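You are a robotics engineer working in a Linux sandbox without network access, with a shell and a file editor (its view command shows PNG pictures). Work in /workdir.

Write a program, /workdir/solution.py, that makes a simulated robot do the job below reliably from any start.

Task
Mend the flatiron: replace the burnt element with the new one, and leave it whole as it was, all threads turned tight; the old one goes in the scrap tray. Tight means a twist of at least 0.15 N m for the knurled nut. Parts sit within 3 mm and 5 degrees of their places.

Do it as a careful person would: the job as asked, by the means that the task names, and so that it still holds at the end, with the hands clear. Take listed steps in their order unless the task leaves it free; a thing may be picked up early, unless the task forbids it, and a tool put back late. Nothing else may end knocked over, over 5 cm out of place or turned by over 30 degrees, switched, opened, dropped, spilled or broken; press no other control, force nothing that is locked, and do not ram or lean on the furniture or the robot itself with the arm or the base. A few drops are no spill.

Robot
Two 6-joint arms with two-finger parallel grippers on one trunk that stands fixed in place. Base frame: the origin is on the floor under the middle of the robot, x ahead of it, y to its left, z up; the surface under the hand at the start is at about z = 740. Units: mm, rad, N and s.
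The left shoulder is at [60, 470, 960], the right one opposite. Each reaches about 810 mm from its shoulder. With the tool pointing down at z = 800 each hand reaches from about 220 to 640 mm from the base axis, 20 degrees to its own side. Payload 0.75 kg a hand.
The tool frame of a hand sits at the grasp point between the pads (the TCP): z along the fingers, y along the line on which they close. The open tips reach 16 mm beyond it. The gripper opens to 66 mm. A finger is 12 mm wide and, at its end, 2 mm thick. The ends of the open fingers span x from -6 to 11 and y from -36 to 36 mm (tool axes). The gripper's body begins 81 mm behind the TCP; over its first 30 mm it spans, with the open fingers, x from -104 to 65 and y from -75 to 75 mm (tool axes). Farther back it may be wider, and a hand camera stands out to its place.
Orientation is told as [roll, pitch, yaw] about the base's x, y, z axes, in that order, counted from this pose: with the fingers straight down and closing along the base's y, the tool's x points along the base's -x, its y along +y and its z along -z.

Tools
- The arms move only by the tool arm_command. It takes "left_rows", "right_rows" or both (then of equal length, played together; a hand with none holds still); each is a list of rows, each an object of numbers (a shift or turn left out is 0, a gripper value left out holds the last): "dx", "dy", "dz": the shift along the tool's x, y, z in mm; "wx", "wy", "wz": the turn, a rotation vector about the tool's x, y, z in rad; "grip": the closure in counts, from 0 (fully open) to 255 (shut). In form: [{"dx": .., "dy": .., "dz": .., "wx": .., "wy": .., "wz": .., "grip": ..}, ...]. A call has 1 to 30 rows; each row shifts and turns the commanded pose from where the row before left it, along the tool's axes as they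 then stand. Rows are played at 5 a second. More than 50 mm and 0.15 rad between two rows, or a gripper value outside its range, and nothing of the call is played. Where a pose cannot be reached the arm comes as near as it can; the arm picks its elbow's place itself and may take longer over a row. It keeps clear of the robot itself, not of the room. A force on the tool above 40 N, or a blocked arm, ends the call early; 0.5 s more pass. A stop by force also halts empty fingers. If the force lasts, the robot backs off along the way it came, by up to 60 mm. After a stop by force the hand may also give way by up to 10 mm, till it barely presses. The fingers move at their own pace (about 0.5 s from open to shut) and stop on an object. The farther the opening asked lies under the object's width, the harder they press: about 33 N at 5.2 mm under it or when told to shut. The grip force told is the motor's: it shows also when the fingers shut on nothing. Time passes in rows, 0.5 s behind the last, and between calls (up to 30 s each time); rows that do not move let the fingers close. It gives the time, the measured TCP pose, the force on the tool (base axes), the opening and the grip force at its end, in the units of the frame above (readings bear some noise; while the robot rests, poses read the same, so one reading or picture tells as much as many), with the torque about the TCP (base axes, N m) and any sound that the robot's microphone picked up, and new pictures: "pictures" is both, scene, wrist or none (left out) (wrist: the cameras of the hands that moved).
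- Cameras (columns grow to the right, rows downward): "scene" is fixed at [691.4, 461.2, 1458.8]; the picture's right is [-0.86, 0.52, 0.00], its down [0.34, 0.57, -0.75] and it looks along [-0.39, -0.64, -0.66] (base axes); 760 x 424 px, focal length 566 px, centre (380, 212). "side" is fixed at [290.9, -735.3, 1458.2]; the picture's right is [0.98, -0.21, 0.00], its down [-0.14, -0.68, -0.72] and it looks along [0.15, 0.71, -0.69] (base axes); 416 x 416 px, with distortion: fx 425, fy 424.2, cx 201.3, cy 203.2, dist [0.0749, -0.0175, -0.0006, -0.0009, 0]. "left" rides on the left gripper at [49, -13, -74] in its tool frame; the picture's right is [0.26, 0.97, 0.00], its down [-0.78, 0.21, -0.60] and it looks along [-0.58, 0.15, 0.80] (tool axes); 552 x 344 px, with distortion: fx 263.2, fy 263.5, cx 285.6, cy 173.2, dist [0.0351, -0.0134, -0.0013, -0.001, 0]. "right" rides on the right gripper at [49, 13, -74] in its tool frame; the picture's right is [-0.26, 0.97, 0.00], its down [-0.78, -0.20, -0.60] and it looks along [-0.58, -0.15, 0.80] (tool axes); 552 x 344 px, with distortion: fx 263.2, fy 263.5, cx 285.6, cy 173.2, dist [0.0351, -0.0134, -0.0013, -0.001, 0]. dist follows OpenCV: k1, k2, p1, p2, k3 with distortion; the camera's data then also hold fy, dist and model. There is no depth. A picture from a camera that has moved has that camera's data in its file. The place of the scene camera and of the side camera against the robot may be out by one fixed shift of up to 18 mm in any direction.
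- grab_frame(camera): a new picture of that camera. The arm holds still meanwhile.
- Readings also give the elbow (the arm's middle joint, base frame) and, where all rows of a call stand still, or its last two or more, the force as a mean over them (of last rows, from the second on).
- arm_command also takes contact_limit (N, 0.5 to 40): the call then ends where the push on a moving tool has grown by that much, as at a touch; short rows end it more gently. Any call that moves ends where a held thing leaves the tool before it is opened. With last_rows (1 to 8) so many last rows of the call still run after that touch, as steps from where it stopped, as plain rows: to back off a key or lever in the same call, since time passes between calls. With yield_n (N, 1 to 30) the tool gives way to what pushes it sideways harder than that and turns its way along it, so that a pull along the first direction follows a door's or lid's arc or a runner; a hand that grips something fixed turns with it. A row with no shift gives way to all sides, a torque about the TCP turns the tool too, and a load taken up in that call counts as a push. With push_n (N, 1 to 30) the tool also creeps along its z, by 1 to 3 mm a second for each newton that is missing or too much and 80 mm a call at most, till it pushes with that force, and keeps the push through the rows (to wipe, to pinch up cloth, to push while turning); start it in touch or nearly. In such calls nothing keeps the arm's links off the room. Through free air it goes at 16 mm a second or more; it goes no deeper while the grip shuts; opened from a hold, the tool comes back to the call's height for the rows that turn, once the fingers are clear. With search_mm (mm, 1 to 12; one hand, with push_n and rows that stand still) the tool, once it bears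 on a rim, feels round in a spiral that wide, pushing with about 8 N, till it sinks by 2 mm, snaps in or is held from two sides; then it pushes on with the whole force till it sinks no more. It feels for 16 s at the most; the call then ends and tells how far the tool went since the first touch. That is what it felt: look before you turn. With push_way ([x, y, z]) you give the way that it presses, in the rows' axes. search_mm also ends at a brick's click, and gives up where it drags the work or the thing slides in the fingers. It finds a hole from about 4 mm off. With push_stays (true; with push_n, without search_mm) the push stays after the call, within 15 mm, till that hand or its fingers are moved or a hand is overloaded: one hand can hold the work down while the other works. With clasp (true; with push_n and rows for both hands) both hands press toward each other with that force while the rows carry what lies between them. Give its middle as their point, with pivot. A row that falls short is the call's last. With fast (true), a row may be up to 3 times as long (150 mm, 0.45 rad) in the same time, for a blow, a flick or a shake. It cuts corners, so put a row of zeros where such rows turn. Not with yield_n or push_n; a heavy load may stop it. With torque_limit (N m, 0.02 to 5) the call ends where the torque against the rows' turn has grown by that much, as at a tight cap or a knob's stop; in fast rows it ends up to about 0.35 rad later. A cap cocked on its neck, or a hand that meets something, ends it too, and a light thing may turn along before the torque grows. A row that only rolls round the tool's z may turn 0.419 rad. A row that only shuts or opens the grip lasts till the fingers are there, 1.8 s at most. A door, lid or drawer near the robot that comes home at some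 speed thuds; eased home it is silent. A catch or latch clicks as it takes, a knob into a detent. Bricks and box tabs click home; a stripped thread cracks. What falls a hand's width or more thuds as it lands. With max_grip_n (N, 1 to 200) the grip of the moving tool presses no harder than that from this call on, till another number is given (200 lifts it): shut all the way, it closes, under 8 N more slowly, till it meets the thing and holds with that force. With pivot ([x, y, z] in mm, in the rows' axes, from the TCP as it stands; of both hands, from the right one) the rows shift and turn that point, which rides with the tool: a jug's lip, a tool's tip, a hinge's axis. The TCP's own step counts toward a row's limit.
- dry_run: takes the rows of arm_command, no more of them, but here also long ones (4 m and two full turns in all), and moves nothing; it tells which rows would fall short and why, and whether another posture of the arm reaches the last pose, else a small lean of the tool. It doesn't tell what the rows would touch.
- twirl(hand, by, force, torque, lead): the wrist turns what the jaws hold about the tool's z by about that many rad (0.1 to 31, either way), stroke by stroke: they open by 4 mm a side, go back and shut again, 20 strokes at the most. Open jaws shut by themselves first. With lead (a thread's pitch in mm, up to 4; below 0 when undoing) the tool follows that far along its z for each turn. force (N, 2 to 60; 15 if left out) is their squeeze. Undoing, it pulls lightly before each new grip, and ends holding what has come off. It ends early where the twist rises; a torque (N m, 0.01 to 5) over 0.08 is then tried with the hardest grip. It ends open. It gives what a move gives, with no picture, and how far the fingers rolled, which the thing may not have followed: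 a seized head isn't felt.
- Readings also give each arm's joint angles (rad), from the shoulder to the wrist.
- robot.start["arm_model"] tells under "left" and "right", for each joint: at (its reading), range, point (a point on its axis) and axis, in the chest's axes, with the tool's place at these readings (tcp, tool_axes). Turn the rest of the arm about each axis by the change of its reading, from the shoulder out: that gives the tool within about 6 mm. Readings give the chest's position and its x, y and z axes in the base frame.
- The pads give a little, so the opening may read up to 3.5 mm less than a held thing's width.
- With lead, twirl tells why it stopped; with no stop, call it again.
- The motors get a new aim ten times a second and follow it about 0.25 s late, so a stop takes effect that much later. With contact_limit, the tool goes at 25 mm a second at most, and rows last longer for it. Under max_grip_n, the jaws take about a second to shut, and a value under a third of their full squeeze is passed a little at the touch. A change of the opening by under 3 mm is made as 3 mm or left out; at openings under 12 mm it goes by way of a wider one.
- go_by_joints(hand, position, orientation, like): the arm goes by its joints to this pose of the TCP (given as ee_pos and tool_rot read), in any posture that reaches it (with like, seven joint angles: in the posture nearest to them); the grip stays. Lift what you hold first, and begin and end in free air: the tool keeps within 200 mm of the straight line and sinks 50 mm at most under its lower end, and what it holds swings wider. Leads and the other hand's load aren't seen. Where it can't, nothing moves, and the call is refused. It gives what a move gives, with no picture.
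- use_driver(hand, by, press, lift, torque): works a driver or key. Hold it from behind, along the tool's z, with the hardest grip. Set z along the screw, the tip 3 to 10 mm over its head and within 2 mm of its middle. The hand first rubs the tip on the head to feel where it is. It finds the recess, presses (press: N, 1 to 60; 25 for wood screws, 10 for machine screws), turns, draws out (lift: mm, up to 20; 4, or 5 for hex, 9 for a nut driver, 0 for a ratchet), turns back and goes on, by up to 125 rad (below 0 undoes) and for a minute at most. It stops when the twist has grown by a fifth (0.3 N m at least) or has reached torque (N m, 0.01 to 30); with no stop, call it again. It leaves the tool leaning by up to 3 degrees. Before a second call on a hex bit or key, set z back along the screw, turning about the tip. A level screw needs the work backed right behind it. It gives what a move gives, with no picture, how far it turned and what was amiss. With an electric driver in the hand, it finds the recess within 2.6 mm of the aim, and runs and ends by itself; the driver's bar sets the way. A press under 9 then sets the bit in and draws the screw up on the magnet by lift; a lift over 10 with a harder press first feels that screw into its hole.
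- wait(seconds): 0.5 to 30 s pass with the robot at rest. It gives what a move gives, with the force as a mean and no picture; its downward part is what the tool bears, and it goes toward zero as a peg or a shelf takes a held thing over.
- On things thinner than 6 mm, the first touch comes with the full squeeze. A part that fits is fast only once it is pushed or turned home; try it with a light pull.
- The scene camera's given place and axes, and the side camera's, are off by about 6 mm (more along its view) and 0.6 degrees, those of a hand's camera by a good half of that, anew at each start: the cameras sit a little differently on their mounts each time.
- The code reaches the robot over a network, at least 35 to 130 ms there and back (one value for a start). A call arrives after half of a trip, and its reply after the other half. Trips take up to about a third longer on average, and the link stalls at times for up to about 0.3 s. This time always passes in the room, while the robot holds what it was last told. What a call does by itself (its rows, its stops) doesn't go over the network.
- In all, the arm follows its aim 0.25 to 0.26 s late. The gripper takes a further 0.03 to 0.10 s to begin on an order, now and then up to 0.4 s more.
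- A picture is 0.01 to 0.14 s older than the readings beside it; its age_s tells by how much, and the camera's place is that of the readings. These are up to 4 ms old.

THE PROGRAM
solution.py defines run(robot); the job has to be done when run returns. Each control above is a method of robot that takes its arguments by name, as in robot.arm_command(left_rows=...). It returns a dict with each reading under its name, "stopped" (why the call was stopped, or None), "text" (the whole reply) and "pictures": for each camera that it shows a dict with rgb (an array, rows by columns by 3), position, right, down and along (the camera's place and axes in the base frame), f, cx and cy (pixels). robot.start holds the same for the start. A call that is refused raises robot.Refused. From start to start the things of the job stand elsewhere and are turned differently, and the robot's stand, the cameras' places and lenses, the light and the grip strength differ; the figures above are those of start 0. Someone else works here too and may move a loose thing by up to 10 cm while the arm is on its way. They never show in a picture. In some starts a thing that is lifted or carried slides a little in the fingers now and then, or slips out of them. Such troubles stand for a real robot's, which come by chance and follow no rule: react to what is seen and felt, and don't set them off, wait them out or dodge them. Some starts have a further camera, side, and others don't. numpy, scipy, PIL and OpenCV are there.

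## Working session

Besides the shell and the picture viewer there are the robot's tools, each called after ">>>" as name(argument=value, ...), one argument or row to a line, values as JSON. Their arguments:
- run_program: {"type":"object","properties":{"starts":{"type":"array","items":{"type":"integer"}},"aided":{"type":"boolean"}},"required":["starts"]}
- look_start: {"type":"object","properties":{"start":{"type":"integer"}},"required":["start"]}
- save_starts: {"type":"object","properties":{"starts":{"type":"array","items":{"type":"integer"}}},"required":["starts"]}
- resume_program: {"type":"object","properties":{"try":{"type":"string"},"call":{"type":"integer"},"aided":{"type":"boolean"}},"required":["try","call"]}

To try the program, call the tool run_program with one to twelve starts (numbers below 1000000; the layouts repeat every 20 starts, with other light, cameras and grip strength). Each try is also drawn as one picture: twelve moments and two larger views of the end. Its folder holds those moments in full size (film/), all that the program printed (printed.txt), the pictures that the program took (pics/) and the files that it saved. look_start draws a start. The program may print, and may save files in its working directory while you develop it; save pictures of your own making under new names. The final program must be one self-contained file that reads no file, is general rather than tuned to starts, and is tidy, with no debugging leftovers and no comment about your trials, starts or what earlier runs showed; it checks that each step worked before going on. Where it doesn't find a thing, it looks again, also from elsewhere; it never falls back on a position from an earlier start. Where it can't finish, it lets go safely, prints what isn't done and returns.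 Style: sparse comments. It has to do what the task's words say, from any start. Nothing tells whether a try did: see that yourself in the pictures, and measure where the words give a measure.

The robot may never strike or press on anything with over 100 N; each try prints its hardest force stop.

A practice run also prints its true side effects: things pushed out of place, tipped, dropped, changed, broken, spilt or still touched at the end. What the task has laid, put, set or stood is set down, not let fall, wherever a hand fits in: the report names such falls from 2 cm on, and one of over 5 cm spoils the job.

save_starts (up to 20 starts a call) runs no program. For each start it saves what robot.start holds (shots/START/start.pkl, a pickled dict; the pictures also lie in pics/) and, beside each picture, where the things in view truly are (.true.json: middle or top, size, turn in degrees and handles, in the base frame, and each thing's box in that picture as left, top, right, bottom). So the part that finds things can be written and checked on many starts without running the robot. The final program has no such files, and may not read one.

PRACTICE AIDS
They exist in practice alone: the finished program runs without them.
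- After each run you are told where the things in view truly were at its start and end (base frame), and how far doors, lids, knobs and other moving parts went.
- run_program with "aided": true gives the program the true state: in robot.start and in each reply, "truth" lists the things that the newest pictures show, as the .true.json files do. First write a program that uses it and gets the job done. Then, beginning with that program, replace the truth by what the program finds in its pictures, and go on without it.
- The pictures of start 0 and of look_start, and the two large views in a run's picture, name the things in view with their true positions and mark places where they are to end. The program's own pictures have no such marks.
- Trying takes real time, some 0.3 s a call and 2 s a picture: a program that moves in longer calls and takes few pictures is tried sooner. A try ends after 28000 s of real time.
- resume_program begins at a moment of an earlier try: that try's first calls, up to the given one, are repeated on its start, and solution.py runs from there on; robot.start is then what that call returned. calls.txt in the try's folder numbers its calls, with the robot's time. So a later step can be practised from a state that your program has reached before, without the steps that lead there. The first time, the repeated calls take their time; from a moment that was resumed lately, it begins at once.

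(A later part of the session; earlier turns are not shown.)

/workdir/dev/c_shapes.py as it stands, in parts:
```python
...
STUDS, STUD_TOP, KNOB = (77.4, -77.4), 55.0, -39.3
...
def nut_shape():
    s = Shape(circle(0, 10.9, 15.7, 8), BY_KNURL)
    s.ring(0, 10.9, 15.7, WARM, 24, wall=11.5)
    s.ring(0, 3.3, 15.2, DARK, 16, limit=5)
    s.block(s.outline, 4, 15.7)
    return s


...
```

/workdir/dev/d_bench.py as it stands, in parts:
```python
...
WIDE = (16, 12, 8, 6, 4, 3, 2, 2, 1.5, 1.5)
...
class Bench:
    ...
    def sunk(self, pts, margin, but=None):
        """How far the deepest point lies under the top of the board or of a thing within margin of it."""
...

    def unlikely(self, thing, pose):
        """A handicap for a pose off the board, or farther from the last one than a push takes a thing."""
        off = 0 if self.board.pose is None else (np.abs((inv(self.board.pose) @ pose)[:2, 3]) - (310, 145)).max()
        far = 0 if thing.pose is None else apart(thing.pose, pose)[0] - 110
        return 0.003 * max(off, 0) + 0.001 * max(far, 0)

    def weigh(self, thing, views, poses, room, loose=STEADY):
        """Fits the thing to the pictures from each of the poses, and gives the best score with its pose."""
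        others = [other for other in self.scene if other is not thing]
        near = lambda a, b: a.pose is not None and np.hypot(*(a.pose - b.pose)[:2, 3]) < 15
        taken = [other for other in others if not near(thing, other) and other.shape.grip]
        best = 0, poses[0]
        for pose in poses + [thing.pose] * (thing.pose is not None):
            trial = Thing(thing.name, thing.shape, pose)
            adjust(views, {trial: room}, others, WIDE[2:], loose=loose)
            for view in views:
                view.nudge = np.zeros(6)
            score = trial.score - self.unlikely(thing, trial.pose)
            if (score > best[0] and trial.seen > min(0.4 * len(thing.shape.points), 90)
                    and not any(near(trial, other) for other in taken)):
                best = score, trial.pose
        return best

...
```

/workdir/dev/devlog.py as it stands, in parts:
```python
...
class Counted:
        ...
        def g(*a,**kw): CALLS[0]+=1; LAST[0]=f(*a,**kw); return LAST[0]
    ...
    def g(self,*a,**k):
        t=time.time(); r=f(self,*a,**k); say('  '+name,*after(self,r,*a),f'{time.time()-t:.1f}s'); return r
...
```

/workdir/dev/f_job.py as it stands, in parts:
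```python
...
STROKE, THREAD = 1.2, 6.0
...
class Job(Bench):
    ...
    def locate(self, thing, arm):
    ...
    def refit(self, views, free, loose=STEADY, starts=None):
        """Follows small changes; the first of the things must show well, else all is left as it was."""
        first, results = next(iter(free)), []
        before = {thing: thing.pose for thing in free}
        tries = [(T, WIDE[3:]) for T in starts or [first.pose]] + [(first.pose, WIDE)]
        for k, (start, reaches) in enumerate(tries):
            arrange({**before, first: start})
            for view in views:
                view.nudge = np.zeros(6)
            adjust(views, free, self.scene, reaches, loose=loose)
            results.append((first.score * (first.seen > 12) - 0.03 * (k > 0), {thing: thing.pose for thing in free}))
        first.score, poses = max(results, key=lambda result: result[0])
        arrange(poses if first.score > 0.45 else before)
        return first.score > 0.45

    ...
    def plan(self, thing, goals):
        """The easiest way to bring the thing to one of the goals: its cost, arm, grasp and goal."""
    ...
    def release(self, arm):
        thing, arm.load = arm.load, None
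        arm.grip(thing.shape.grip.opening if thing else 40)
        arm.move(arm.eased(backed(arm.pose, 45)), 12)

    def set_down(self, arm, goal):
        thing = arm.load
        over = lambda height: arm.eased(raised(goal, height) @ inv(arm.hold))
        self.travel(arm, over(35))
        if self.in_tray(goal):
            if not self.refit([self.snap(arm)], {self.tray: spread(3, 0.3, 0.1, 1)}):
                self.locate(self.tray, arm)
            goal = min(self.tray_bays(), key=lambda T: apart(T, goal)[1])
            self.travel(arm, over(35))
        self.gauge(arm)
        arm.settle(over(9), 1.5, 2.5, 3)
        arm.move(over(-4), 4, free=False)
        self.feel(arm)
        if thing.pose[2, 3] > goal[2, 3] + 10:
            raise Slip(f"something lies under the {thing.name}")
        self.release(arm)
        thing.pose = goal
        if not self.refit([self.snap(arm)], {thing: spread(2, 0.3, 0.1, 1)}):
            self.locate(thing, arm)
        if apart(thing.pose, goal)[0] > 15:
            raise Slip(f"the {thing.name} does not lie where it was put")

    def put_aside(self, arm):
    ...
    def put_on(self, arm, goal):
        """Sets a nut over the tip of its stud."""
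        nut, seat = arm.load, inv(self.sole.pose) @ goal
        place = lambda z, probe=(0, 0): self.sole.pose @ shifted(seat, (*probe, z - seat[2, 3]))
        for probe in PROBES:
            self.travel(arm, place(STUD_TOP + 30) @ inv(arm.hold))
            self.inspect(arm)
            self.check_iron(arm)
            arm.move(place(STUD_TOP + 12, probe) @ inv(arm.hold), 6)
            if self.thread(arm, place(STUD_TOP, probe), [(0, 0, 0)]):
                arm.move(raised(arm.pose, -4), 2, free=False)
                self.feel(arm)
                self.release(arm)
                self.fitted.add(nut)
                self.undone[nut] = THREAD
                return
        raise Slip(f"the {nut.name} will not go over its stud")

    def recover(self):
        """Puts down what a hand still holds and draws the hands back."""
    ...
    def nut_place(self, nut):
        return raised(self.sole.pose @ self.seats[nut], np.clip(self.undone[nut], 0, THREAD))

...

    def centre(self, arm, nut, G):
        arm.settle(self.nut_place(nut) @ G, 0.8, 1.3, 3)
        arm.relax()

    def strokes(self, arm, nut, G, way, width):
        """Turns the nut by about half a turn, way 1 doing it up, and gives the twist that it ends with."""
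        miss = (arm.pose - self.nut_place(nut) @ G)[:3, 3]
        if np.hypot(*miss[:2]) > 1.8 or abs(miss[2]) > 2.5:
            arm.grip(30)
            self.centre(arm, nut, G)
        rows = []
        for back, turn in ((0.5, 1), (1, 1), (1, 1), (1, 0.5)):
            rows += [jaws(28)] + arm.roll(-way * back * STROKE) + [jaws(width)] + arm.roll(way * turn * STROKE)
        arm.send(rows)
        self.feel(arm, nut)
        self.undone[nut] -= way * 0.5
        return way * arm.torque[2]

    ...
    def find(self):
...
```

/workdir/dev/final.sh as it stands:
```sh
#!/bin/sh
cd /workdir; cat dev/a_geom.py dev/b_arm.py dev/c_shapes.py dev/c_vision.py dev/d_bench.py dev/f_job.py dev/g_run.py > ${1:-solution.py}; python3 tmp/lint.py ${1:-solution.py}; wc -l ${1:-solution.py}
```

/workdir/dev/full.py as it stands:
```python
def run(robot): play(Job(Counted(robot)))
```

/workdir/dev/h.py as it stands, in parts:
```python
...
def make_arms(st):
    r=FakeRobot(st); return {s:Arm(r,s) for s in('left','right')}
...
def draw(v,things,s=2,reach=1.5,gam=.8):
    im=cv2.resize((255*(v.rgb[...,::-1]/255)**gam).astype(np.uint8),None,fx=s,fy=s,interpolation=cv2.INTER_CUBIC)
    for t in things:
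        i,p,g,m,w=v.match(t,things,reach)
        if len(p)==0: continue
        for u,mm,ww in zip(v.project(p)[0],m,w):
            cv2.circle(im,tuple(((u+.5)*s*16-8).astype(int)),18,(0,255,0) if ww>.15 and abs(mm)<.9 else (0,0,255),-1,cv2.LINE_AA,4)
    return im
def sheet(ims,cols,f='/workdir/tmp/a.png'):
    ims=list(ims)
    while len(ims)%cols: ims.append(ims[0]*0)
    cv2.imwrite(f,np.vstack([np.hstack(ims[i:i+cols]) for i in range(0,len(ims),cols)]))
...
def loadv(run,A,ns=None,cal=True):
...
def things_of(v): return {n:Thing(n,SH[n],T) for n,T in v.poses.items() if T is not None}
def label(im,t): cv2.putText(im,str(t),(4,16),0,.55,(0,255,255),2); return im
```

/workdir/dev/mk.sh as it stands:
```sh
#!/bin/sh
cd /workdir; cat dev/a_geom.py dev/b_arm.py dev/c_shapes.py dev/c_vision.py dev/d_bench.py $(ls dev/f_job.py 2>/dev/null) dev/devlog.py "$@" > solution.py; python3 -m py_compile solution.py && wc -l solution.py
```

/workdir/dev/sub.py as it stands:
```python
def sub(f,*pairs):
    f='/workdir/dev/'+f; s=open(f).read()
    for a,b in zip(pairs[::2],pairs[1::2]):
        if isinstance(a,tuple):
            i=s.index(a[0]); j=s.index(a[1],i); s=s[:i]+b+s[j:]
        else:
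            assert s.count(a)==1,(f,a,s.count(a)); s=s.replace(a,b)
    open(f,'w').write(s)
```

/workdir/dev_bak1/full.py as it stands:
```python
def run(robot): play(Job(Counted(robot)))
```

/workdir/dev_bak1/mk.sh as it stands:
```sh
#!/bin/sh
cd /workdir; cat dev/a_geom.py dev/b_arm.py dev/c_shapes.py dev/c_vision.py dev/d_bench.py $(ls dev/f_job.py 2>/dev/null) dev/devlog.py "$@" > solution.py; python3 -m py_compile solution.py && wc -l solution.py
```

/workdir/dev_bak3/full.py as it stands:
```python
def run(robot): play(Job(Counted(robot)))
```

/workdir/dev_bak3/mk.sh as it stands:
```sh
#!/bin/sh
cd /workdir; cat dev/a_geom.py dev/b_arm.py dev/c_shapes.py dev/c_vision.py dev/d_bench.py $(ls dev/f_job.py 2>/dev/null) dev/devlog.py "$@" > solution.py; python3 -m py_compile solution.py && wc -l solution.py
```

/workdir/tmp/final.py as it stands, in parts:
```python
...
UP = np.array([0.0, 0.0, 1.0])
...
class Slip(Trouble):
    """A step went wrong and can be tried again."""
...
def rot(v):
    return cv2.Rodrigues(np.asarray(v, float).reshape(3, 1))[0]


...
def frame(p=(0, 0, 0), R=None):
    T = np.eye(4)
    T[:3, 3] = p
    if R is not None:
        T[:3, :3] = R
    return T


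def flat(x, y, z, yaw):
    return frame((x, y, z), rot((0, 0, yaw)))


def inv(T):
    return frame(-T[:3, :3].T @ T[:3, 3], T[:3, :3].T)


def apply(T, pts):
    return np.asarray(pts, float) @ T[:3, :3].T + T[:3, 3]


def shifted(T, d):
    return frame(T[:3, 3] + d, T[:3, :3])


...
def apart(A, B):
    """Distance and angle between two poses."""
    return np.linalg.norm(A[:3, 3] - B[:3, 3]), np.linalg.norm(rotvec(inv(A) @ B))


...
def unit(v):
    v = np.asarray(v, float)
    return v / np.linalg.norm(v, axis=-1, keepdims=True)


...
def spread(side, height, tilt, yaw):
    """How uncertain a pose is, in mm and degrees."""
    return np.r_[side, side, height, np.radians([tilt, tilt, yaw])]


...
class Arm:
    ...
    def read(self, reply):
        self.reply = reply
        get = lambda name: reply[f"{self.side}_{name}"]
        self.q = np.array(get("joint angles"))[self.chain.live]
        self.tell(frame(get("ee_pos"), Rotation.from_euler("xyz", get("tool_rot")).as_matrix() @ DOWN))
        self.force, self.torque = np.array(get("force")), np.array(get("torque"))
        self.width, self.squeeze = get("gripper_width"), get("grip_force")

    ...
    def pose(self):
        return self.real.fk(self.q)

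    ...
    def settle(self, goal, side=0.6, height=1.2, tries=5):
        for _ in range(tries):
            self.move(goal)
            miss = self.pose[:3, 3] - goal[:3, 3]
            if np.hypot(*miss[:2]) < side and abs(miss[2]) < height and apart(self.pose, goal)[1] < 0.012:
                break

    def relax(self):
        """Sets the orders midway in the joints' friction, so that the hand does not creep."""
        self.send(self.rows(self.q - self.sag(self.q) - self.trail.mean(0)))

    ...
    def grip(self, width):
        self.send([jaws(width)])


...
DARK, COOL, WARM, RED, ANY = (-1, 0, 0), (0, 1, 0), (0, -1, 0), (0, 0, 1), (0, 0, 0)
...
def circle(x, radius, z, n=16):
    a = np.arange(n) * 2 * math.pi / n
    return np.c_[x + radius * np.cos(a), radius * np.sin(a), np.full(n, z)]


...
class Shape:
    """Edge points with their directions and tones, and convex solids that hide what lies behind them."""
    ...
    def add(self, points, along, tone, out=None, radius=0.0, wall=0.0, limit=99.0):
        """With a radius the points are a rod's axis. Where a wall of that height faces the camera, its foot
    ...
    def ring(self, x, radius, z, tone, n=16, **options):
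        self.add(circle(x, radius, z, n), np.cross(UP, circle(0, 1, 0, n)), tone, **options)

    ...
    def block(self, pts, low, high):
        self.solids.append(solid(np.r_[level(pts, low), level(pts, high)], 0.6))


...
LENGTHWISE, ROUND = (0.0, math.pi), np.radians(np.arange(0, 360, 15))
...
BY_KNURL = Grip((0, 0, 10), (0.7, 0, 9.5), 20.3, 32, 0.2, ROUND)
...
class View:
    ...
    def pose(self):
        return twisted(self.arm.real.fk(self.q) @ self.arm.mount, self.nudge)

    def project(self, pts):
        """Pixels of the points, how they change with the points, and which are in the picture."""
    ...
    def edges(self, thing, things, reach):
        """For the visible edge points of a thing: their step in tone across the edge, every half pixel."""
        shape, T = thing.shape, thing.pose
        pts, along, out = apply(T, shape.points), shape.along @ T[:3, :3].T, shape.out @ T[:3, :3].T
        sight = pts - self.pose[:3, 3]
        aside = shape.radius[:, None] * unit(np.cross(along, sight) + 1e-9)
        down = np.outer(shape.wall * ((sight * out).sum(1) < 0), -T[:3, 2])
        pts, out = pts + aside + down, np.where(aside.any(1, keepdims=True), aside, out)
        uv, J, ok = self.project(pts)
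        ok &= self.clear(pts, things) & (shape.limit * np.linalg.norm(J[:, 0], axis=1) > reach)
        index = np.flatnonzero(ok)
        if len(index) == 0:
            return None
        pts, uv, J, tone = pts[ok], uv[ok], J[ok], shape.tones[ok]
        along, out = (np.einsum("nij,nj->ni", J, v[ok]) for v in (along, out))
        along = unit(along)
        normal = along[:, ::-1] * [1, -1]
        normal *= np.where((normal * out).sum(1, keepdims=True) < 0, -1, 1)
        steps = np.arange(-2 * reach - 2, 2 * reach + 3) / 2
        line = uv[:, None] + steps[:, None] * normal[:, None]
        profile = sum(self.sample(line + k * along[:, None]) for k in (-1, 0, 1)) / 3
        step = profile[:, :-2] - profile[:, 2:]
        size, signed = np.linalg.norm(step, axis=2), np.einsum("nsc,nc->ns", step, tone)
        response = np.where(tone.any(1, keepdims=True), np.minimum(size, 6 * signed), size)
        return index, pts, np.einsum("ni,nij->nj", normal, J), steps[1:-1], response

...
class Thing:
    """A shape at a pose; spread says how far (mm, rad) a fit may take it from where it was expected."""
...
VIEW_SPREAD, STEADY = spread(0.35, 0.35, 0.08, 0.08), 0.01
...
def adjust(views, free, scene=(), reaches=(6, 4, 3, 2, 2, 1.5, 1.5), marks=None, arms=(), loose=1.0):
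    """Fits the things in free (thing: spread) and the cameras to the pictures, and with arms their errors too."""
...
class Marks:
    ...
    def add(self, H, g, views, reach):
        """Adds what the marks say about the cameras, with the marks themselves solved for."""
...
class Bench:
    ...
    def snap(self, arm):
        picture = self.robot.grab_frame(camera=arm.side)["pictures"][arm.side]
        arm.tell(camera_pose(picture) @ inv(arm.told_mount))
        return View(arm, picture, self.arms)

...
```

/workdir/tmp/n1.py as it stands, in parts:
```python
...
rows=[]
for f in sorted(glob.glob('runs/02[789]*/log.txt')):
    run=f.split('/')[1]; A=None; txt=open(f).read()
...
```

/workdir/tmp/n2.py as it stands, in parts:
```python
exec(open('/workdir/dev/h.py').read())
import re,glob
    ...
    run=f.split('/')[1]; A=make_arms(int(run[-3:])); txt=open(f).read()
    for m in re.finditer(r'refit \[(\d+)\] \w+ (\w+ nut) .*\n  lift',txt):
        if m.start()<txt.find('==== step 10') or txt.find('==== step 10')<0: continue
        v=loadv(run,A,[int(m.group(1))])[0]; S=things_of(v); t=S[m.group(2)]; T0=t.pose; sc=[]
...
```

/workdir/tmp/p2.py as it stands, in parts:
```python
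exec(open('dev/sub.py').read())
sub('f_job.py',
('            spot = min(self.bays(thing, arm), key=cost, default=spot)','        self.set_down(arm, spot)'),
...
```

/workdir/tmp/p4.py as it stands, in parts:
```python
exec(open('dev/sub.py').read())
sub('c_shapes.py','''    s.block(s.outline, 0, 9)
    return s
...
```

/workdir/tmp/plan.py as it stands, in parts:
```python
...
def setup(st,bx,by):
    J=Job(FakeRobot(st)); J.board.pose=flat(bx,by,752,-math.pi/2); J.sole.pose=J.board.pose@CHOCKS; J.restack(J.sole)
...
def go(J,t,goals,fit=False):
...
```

View /workdir/tmp/a.png

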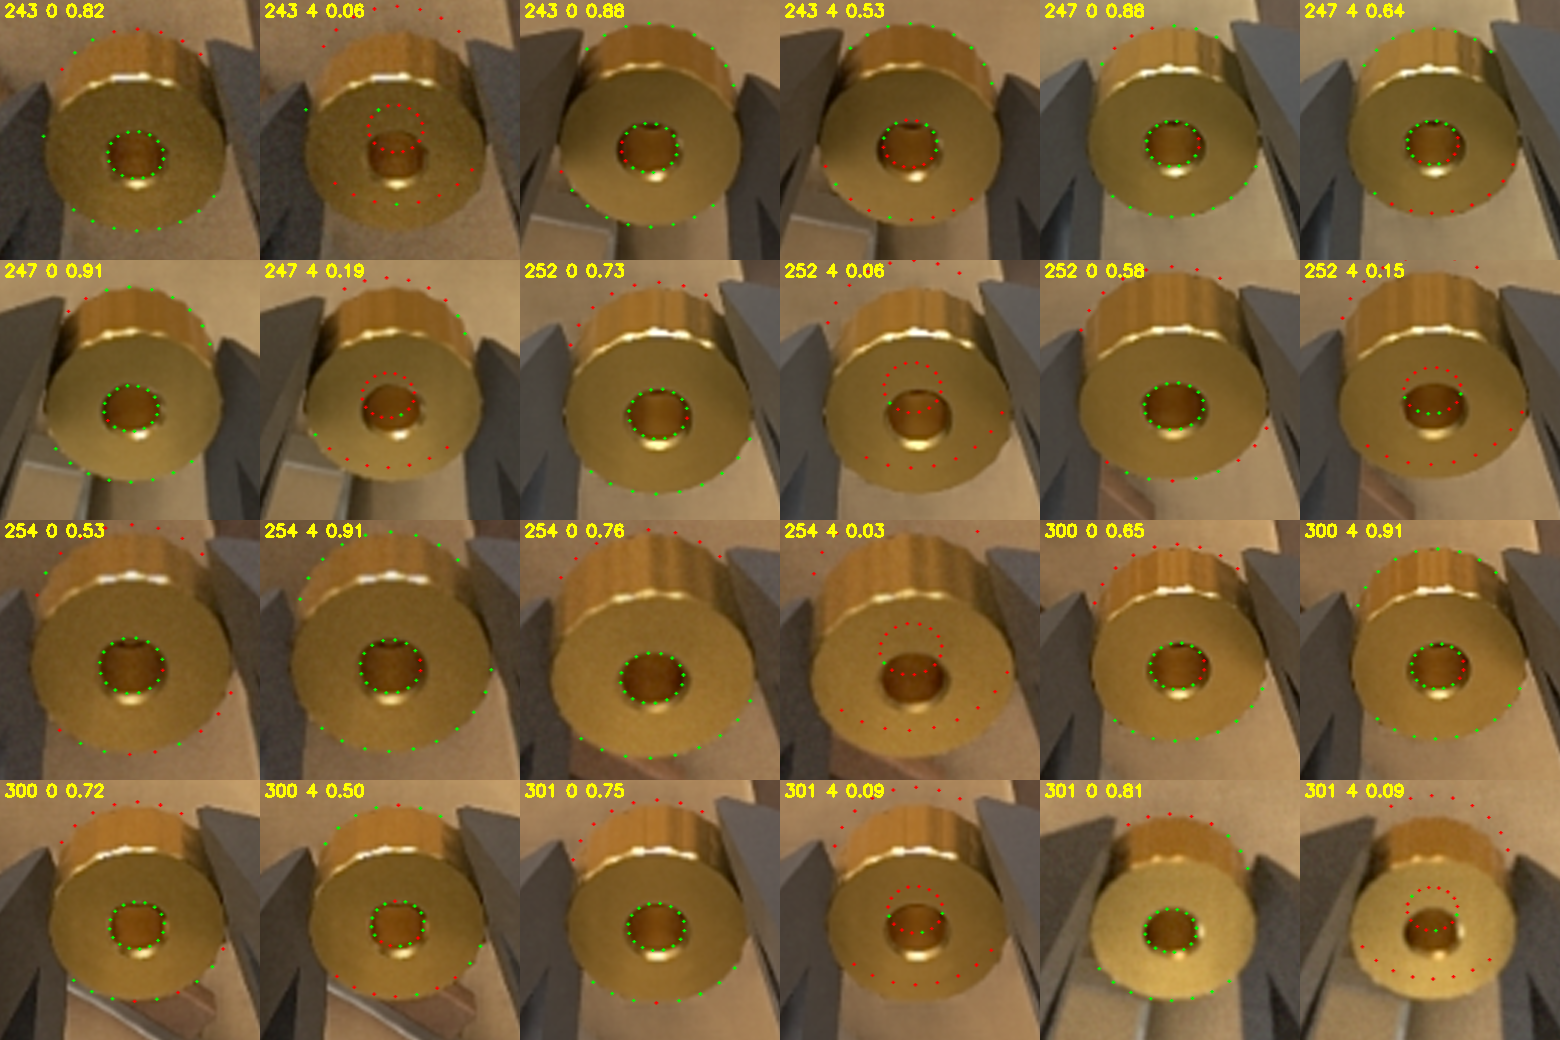

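```bash
cd /workdir && cat > tmp/n3.py <<'EOF'
exec(open('/workdir/dev/h.py').read())
import re,glob
G=[]
for f in sorted(glob.glob('runs/02[789]*/log.txt')):
    run=f.split('/')[1]; txt=open(f).read()
    for m in re.finditer(r'refit \[(\d+)\] \w+ (\w+ nut) .*\n  lift',txt):
        if m.start()<txt.find('==== step 10') or txt.find('==== step 10')<0: continue
        v=loadv(run,make_arms(int(run[-3:])),[int(m.group(1))])[0]; G.append((v,v.poses[m.group(2)],run[-3:]+v.arm.side[0]))
def fn(p):
    s = Shape(circle(0, 10.9, 15.7, 8), BY_KNURL)
    s.ring(0, p[0], 15.7, WARM, 24, wall=p[1]); s.ring(0, p[2], p[3], DARK, 16, limit=5); s.block(circle(0,p[0],0,8), 15.7-p[1], 15.7); return s
for p in ((10.9,11.5,3.3,15.2),(10.9,10.8,3.3,15.2),(10.75,11.2,3.3,15.2),(10.7,11,3.3,15.2),(10.6,11.5,3.25,15.2)):
    R=[];Z=[]
    for v,T0,_ in G:
        t=Thing('n',fn(p)); sc=[]; sight=unit((T0-v.pose)[:3,3]+[0,0,14]); sight/=-sight[2]
        for dz in (-4,-2,0,2,4,6):
            t.pose=shifted(T0,dz*sight); adjust([v],{t:spread(1.5,.7,1,.01)},[],WIDE[3:],loose=STEADY); sc.append(t.score)
        t.pose=T0; adjust([v],{t:spread(2,4,.5,.01)},[],WIDE[3:],loose=STEADY); Z.append((T0-t.pose)[2,3])
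        R.append(sc)
    R=np.array(R); print(p,R.mean(0),(R-R[:,2:3]).max(0),R[:,2].min().round(2),'free z',np.mean(Z).round(2),np.std(Z).round(2))
print(*[f'{g[2]}:{z:.1f}' for g,z in zip(G,Z)])
EOF
python3 tmp/n3.py
```

```text
(10.9, 11.5, 3.3, 15.2) [0.44 0.57 0.75 0.89 0.79 0.52] [0.   0.   0.   0.44 0.42 0.38] 0.41 free z 1.73 0.99
(10.9, 10.8, 3.3, 15.2) [0.45 0.6  0.83 0.87 0.69 0.48] [0.02 0.16 0.   0.44 0.38 0.27] 0.41 free z 1.06 0.99
(10.75, 11.2, 3.3, 15.2) [0.49 0.65 0.87 0.86 0.64 0.44] [-0.1   0.03  0.    0.22  0.24  0.16] 0.43 free z 0.77 0.95
(10.7, 11, 3.3, 15.2) [0.52 0.71 0.89 0.84 0.57 0.42] [-0.08  0.09  0.    0.19  0.21  0.08] 0.43 free z 0.31 0.94
(10.6, 11.5, 3.25, 15.2) [0.57 0.72 0.88 0.82 0.56 0.41] [-0.09  0.07  0.    0.12  0.13  0.13] 0.46 free z 0.28 0.93
226r:1.5 226l:1.0 240r:1.6 240r:0.3 242r:1.1 242l:-0.4 249r:-0.9 249l:-0.2 255r:2.0 255r:1.6 255r:0.3 256r:2.1 256r:2.0 259r:0.5 259l:0.8 243r:-0.6 243l:-0.4 247r:-0.4 247l:-0.4 252r:0.7 252r:1.6 254r:1.8 254r:1.0 300r:0.4 300r:1.1 301r:1.0 301l:0.6 307r:0.8 307l:0.2 312r:1.2 312r:1.6 314r:0.3 314r:-0.6 320r:-0.4 320r:0.2 325r:0.5 325l:-1.0 327r:0.6 327l:-1.3 328r:0.0 328r:-0.9 328l:-0.7 330r:1.2 330l:0.1 331r:-0.2 331l:-0.6 332r:-0.3 332r:-0.1 333r:0.4 333l:-0.9 334r:-0.7 334r:-0.8 335r:0.3 335r:0.3 336r:-1.0 336l:-1.7
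```

```bash
cd /workdir && cat > tmp/p.py <<'EOF'
exec(open('dev/sub.py').read())
sub('c_shapes.py','s.ring(0, 10.9, 15.7, WARM, 24, wall=11.5)','s.ring(0, 10.65, 15.7, WARM, 24, wall=11.2)','Shape(circle(0, 10.9, 15.7, 8), BY_KNURL)','Shape(circle(0, 10.65, 15.7, 8), BY_KNURL)')
sub('f_job.py','''            results.append((first.score * (first.seen > 12) - 0.03 * (k > 0), {thing: thing.pose for thing in free}))
        first.score, poses = max(results, key=lambda result: result[0])
''','''            score, doubt = first.score * (first.seen > 12), (k > 0) * (0.02 + 7 / max(first.seen, 30))
            results.append((score - doubt, score, {thing: thing.pose for thing in free}))
        _, first.score, poses = max(results, key=lambda result: result[0])
''')
sub('d_bench.py',('    def unlikely','    def weigh'),'''    def unlikely(self, thing, pose):
        """A handicap for a pose in the air, off the board, or farther from the last one than a push takes a thing."""
        if self.board.pose is None:
            return 0
        air = -self.sunk(apply(pose, thing.shape.footprint), 5, thing) - 15
        off = (np.abs((inv(self.board.pose) @ pose)[:2, 3]) - (310, 145)).max()
        far = 0 if thing.pose is None else apart(thing.pose, pose)[0] - 110
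        return np.maximum([air, off, far], 0) @ (0.004, 0.003, 0.001)

''')
EOF
python3 tmp/p.py; cat > tmp/n4.py <<'EOF'
exec(open('/workdir/dev/h.py').read())
import re,glob
class J(Job):
    def __init__(s,S): s.S=S; s.board=S['board']
    scene=property(lambda s:[t for n,t in s.S.items() if n!='board'])
R=[];ims=[]
for f in sorted(glob.glob('runs/02[789]*/log.txt')):
    run=f.split('/')[1]; txt=open(f).read(); A=make_arms(int(run[-3:]))
    for m in re.finditer(r'==== step 1[01] tighten the (\w+ nut)(?:.*\n)+?  thread True(?:.*\n)+?  release(?:.*\n)+?  refit \[(\d+)\] True cover \S+ \[(.*?)\]',txt):
        v=loadv(run,A,[int(m.group(2))])[0]; S=things_of(v); t=S[m.group(1)]; T=t.pose=S['sole'].pose@frame((STUDS[m.group(1)[0]=='r'],0,48))
        J(S).refit([v],{t:spread(2,.3,.1,1)}); R.append((t.score,t.seen,*(t.pose-T)[:3,3]))
        if t.score<.6:
            u=v.project(T[None,:3,3]+[0,0,12])[0][0].astype(int)*3; ims.append(label(draw(v,[t],3)[u[1]-130:u[1]+130,u[0]-130:u[0]+130].copy(),f'{run[-3:]} {t.score:.2f}'))
R=np.array(R); print(len(R),np.sort(R[:,0]),R.mean(0),R.std(0))
if ims: sheet(ims[:12],6)
EOF
python3 tmp/n4.py; awk '$1>=88 && $1<=104' runs/029_start332/joints.txt | python3 -c "
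import sys,numpy as np
np.set_printoptions(precision=2,suppress=True,linewidth=170)
for l in sys.stdin:
    x=np.array(l.split(),float); q0,o0,w,o,q=np.degrees(x[4:34].reshape(5,6)); print(int(x[0]),'want',(w-q0)[1:3],'got',(q-q0)[1:3],'lag0',(q0-o0)[1:3],'lag',(q-o)[1:3],'q',q[1:3])
"; grep -n "t=30[2-6]\." runs/029_start332/log.txt | cut -c1-40
```

```text
53 [0.6  0.6  0.62 0.65 0.7  0.73 0.73 0.73 0.78 0.78 0.78 0.78 0.78 0.8  0.8  0.8  0.8  0.8  0.8  0.8  0.83 0.83 0.83 0.83 0.83 0.83 0.85 0.85 0.85 0.85 0.85 0.85 0.85
 0.85 0.88 0.88 0.88 0.88 0.88 0.88 0.88 0.88 0.88 0.88 0.88 0.9  0.9  0.9  0.93 0.93 0.95 0.95 0.95] [ 0.82 40.    0.11 -0.09  0.  ] [0.08 0.   0.56 0.45 0.02]
89 want [-1.19 -0.69] got [-0.68 -1.12] lag0 [2.05 0.44] lag [2.11 0.03] q [33.26 83.25]
90 want [-10.61  18.06] got [-11.15  18.6 ] lag0 [2.11 0.03] lag [1.15 0.28] q [ 22.12 101.85]
91 want [5.19 1.17] got [4.88 1.65] lag0 [1.15 0.28] lag [-0.3   0.61] q [ 27.  103.5]
93 want [3.32 0.32] got [3.48 0.08] lag0 [-0.23  0.51] lag [-0.01  0.15] q [ 30.55 103.48]
94 want [1.55 0.35] got [1.21 0.15] lag0 [-0.01  0.15] lag [-0.43  0.08] q [ 31.76 103.64]
96 want [-5.65 -0.93] got [-5.6  -0.56] lag0 [-0.48  0.16] lag [1.48 0.62] q [ 26.1  103.16]
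98 want [-7.06 -3.71] got [-7.13 -3.58] lag0 [1.48 0.68] lag [1.33 0.62] q [18.96 99.63]
99 want [ 11.91 -24.35] got [ 12.28 -24.5 ] lag0 [1.33 0.62] lag [0.42 0.5 ] q [31.24 75.14]
102 want [-4.16  6.4 ] got [-4.19  6.27] lag0 [0.51 0.38] lag [1.54 0.16] q [27.14 81.29]
104 want [ 25.84 -41.89] got [ 24.27 -39.32] lag0 [1.62 0.04] lag [-0.16  1.32] q [51.49 41.85]
175:#109 858s t=302.9 3r r p [459.8 -41.
176:#110 859s t=303.9 2r r p [457.4 -41.
177:#111 864s t=304.9 2r r p [459.1 -42.
178:#112 865s t=305.9 2r r p [460.4 -41.
179:#113 865s t=306.7 1r r p [461.8 -39.
```

```bash
cd /workdir && cat > tmp/jj.py <<'EOF'
import sys,numpy as np
np.set_printoptions(precision=2,suppress=True,linewidth=170)
for l in open(f'/workdir/runs/{sys.argv[1]}/joints.txt'):
    x=np.array(l.split(),float)
    if not int(sys.argv[2])<=x[0]<=int(sys.argv[3]): continue
    q0,o0,w,o,q=np.degrees(x[4:34].reshape(5,6)); print(int(x[0]),'want',(w-q0)[1:3],'got',(q-q0)[1:3],'lag0',(q0-o0)[1:3],'lag',(q-o)[1:3],'q',q[1:3])
EOF
python3 tmp/jj.py 029_start332 105 150; grep -h "30r" runs/029_*/log.txt | grep "w \(19\|20\|21\)\." | sed -E 's/.* e \[([^]]*)\].*/\1/' | python3 -c "
import sys,numpy as np
x=np.array([l.split() for l in sys.stdin],float); print(len(x),np.percentile(x[:,2],[0,1,5,50,95,99,100]),np.percentile(np.hypot(x[:,0],x[:,1]),[50,95,99,100]))"
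```

```text
105 want [ 4.51 -3.74] got [ 4.04 -2.69] lag0 [-0.16  1.32] lag [0.12 0.63] q [55.53 39.16]
108 want [1.1 2.1] got [1.7  1.01] lag0 [ 0.76 -0.48] lag [ 0.7  -1.19] q [57.86 39.06]
109 want [0.29 2.45] got [0.54 1.91] lag0 [ 0.7  -1.19] lag [ 0.61 -1.12] q [58.4  40.97]
110 want [0.13 0.95] got [0.79 0.2 ] lag0 [ 0.61 -1.12] lag [ 1.06 -1.28] q [59.19 41.18]
111 want [-0.66  0.75] got [-0.28  0.43] lag0 [ 1.06 -1.28] lag [ 2.52 -0.9 ] q [58.91 41.61]
112 want [-0.39  0.31] got [-0.07 -0.71] lag0 [ 2.52 -0.9 ] lag [ 2.67 -1.56] q [58.84 40.9 ]
115 want [-0.23  1.62] got [0.03 0.34] lag0 [ 1.53 -0.63] lag [ 2.73 -1.82] q [58.79 40.64]
116 want [-0.26  1.28] got [-0.05  0.11] lag0 [ 2.73 -1.82] lag [ 2.77 -1.73] q [58.74 40.75]
117 want [-0.21  1.17] got [-0.14  0.34] lag0 [ 2.77 -1.73] lag [ 2.68 -1.43] q [58.6  41.09]
121 want [0.17 1.19] got [0.19 0.71] lag0 [ 1.4  -0.42] lag [ 0.68 -1.13] q [58.52 41.41]
122 want [0.   0.48] got [0.25 0.39] lag0 [ 0.68 -1.13] lag [ 0.91 -0.73] q [58.77 41.8 ]
123 want [-0.27  0.  ] got [-0.13 -1.09] lag0 [ 0.91 -0.73] lag [ 2.75 -1.78] q [58.64 40.71]
127 want [-4.53  0.2 ] got [-4.76 -1.  ] lag0 [ 1.13 -0.61] lag [ 2.31 -0.39] q [53.35 39.11]
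128 want [-22.22  35.74] got [-22.68  36.06] lag0 [ 2.31 -0.39] lag [ 1.58 -0.15] q [30.66 75.17]
131 want [-3.29  5.89] got [-3.42  5.68] lag0 [ 1.61 -0.19] lag [ 1.6  -0.41] q [27.28 80.82]
133 want [ 26.19 -42.44] got [ 26.01 -42.86] lag0 [ 1.66 -0.45] lag [ 0.26 -0.08] q [53.35 37.91]
134 want [ 3.13 -0.84] got [ 3.08 -0.96] lag0 [ 0.26 -0.08] lag [ 0.27 -0.03] q [56.44 36.95]
137 want [0.96 2.62] got [1.05 1.88] lag0 [ 0.53 -0.35] lag [ 0.25 -0.75] q [57.75 38.51]
138 want [0.77 2.15] got [0.82 1.92] lag0 [ 0.25 -0.75] lag [ 0.25 -0.73] q [58.57 40.43]
139 want [0.32 0.66] got [0.78 0.33] lag0 [ 0.25 -0.73] lag [ 0.64 -0.9 ] q [59.35 40.76]
140 want [-0.46  0.33] got [-0.17  0.14] lag0 [ 0.64 -0.9 ] lag [ 2.29 -0.82] q [59.18 40.9 ]
141 want [-0.3   0.19] got [-0.49  0.53] lag0 [ 2.29 -0.82] lag [ 2.04 -0.4 ] q [58.69 41.43]
144 want [ 0.25 -0.99] got [ 0.05 -0.16] lag0 [1.21 0.48] lag [0.26 0.95] q [58.69 41.92]
145 want [ 0.2  -0.82] got [ 0.03 -0.82] lag0 [0.26 0.95] lag [0.17 0.75] q [58.72 41.1 ]
146 want [0.17 0.  ] got [ 0.17 -0.39] lag0 [0.17 0.75] lag [0.25 0.36] q [58.89 40.71]
150 want [0.  0.4] got [-0.04  0.12] lag0 [1.26 0.02] lag [ 1.2  -0.87] q [58.9  40.77]
571 [-7.2  -2.43 -1.5   0.5   3.65  6.16 10.9 ] [1.02956301 2.58933649 3.7715572  4.71274867]
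```

```bash
cd /workdir && cat > tmp/p.py <<'EOF'
exec(open('dev/sub.py').read())
sub('f_job.py','''        self.release(arm)
        thing.pose = goal
        if not self.refit([self.snap(arm)], {thing: spread(2, 0.3, 0.1, 1)}):
            self.locate(thing, arm)
        if apart(thing.pose, goal)[0] > 15:
            raise Slip(f"the {thing.name} does not lie where it was put")
''','''        self.leave(arm, goal, 15)
''',
'''    def set_down(''','''    def leave(self, arm, goal, within):
        """Lets go of the load, and sees that it stays at the goal."""
        thing = arm.load
        self.release(arm)
        thing.pose = goal
        if not self.refit([self.snap(arm)], {thing: spread(2, 0.3, 0.1, 1)}):
            self.locate(thing, arm)
        if apart(thing.pose, goal)[0] > within:
            raise Slip(f"the {thing.name} does not lie where it was put")

    def set_down(''',
'''                self.release(arm)
                self.fitted.add(nut)
                self.undone[nut] = THREAD
                return
''','''                self.undone[nut] = THREAD
                self.leave(arm, self.nut_place(nut), 6)
                self.fitted.add(nut)
                return
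''',
('    def centre(','    def strokes('),'''    def centred(self, arm, nut, G):
        miss = (arm.pose - self.nut_place(nut) @ G)[:3, 3]
        return np.hypot(*miss[:2]) < 1.8 and abs(miss[2]) < 2.5

    def centre(self, arm, nut, G):
        for _ in range(3):
            arm.settle(self.nut_place(nut) @ G, 0.8, 1.3, 3)
            arm.relax()
            if self.centred(arm, nut, G):
                break

''',
'''        miss = (arm.pose - self.nut_place(nut) @ G)[:3, 3]
        if np.hypot(*miss[:2]) > 1.8 or abs(miss[2]) > 2.5:
            arm.grip(30)
''','''        if not self.centred(arm, nut, G):
            arm.grip(30)
''')
sub('c_vision.py','down = np.outer(shape.wall * ((sight * out).sum(1) < 0), -T[:3, 2])','down = np.outer(shape.wall * ((sight * out).sum(1) * (sight @ T[:3, 2]) > 0), -T[:3, 2])')
EOF
python3 tmp/p.py; dev/final.sh tmp/final.py; grep "==== check" runs/029_start330/log.txt | head -3; cat > tmp/n5.py <<'EOF'
exec(open('/workdir/tmp/plan.py').read().split("if __name__")[0])
ON_SIDE=frame((0,0,10.9),rot((0,math.pi/2,0)))@frame(-10*UP); FLIP=frame(15.7*UP,rot((0,math.pi,0)))
J=setup(1,420,0); n=J.nuts[0]; J.fitted.discard(n); P=J.board.pose@flat(60,40,0,0)
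for yaw in ROUND[::3]:
    n.pose=P; print(round(math.degrees(yaw))); go(J,n,[P@flat(0,0,0,yaw)@ON_SIDE]) and go(J,n,[J.sole.pose@J.seats[n]@flat(0,0,0,y) for y in ROUND[::3]]); n.pose=P@flat(0,0,0,yaw)@ON_SIDE; go(J,n,[P@flat(0,0,0,y)@FLIP for y in ROUND[::3]])
EOF
time python3 tmp/n5.py
```

```text
undefined set()
attrs set()
once ['run']
long []
1702 tmp/final.py
==== checkpoint 0 at call 41, 365s
==== checkpoint 1 at call 85, 809s
==== checkpoint 2 at call 135, 1254s
0
    front nut NONE 1
    front nut NONE 8
45
    front nut NONE 1
    front nut NONE 8
90
    front nut NONE 1
    front nut NONE 8
135
    front nut NONE 1
    front nut NONE 8
180
    front nut NONE 1
    front nut NONE 8
225
    front nut NONE 1
    front nut NONE 8
270
    front nut NONE 1
    front nut NONE 8
315
    front nut NONE 1
    front nut NONE 8
real	0m26.160s
user	0m26.239s
sys	0m0.048s
```

```bash
cd /workdir && cat runs/029_*/log.txt | grep "^#" | sed -E 's/.* w [0-9.]+ [-0-9.]+//' | grep -v snap | sed -E 's/[0-9]+/N/g' | cut -c1-200 | sort | uniq -c | sort -rn | head; grep -A8 "recover" runs/029_start328/log.txt | grep -v "^#" | cut -c1-150 | head -5;  grep "search front nut" runs/029_start328/log.txt | cut -c1-150; dev/mk.sh dev/full.py
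```

```text
   7349   
      6  stopped in row N (right hand): the held thing left the tool; the commanded pose is now the measured one 
      1  stopped in row N (left hand): the held thing left the tool; the commanded pose is now the measured one 
  recover 0.0s
  plan front nut 0.05 right [180.   0.  -0.] [ 368. -102.  796.  -89.] 0.1s
  search front nut [413, 415] True [ 293.79 -105.86  754.05    0.03    0.    -89.23] 0.94 moved [-0.2 -0.4  0.6] 0.1s
  search front nut [431, 434] False [ 297.49 -193.3   860.39    0.01   -0.01  -89.23] 0.36 moved [  2.8 -87.6   0.5] 0.1s
  search front nut [431, 434] False [ 298.93 -193.84  863.44    5.71   -2.02  -89.33] 0.52 moved [  4.2 -88.2   3.5] 0.3s
  search front nut [441, 445, 447, 449] True [ 295.39 -104.11  752.98    1.79    2.94  -89.19] 0.88 moved [   0.7    1.6 -106.9] 1.7s
1784 solution.py
```

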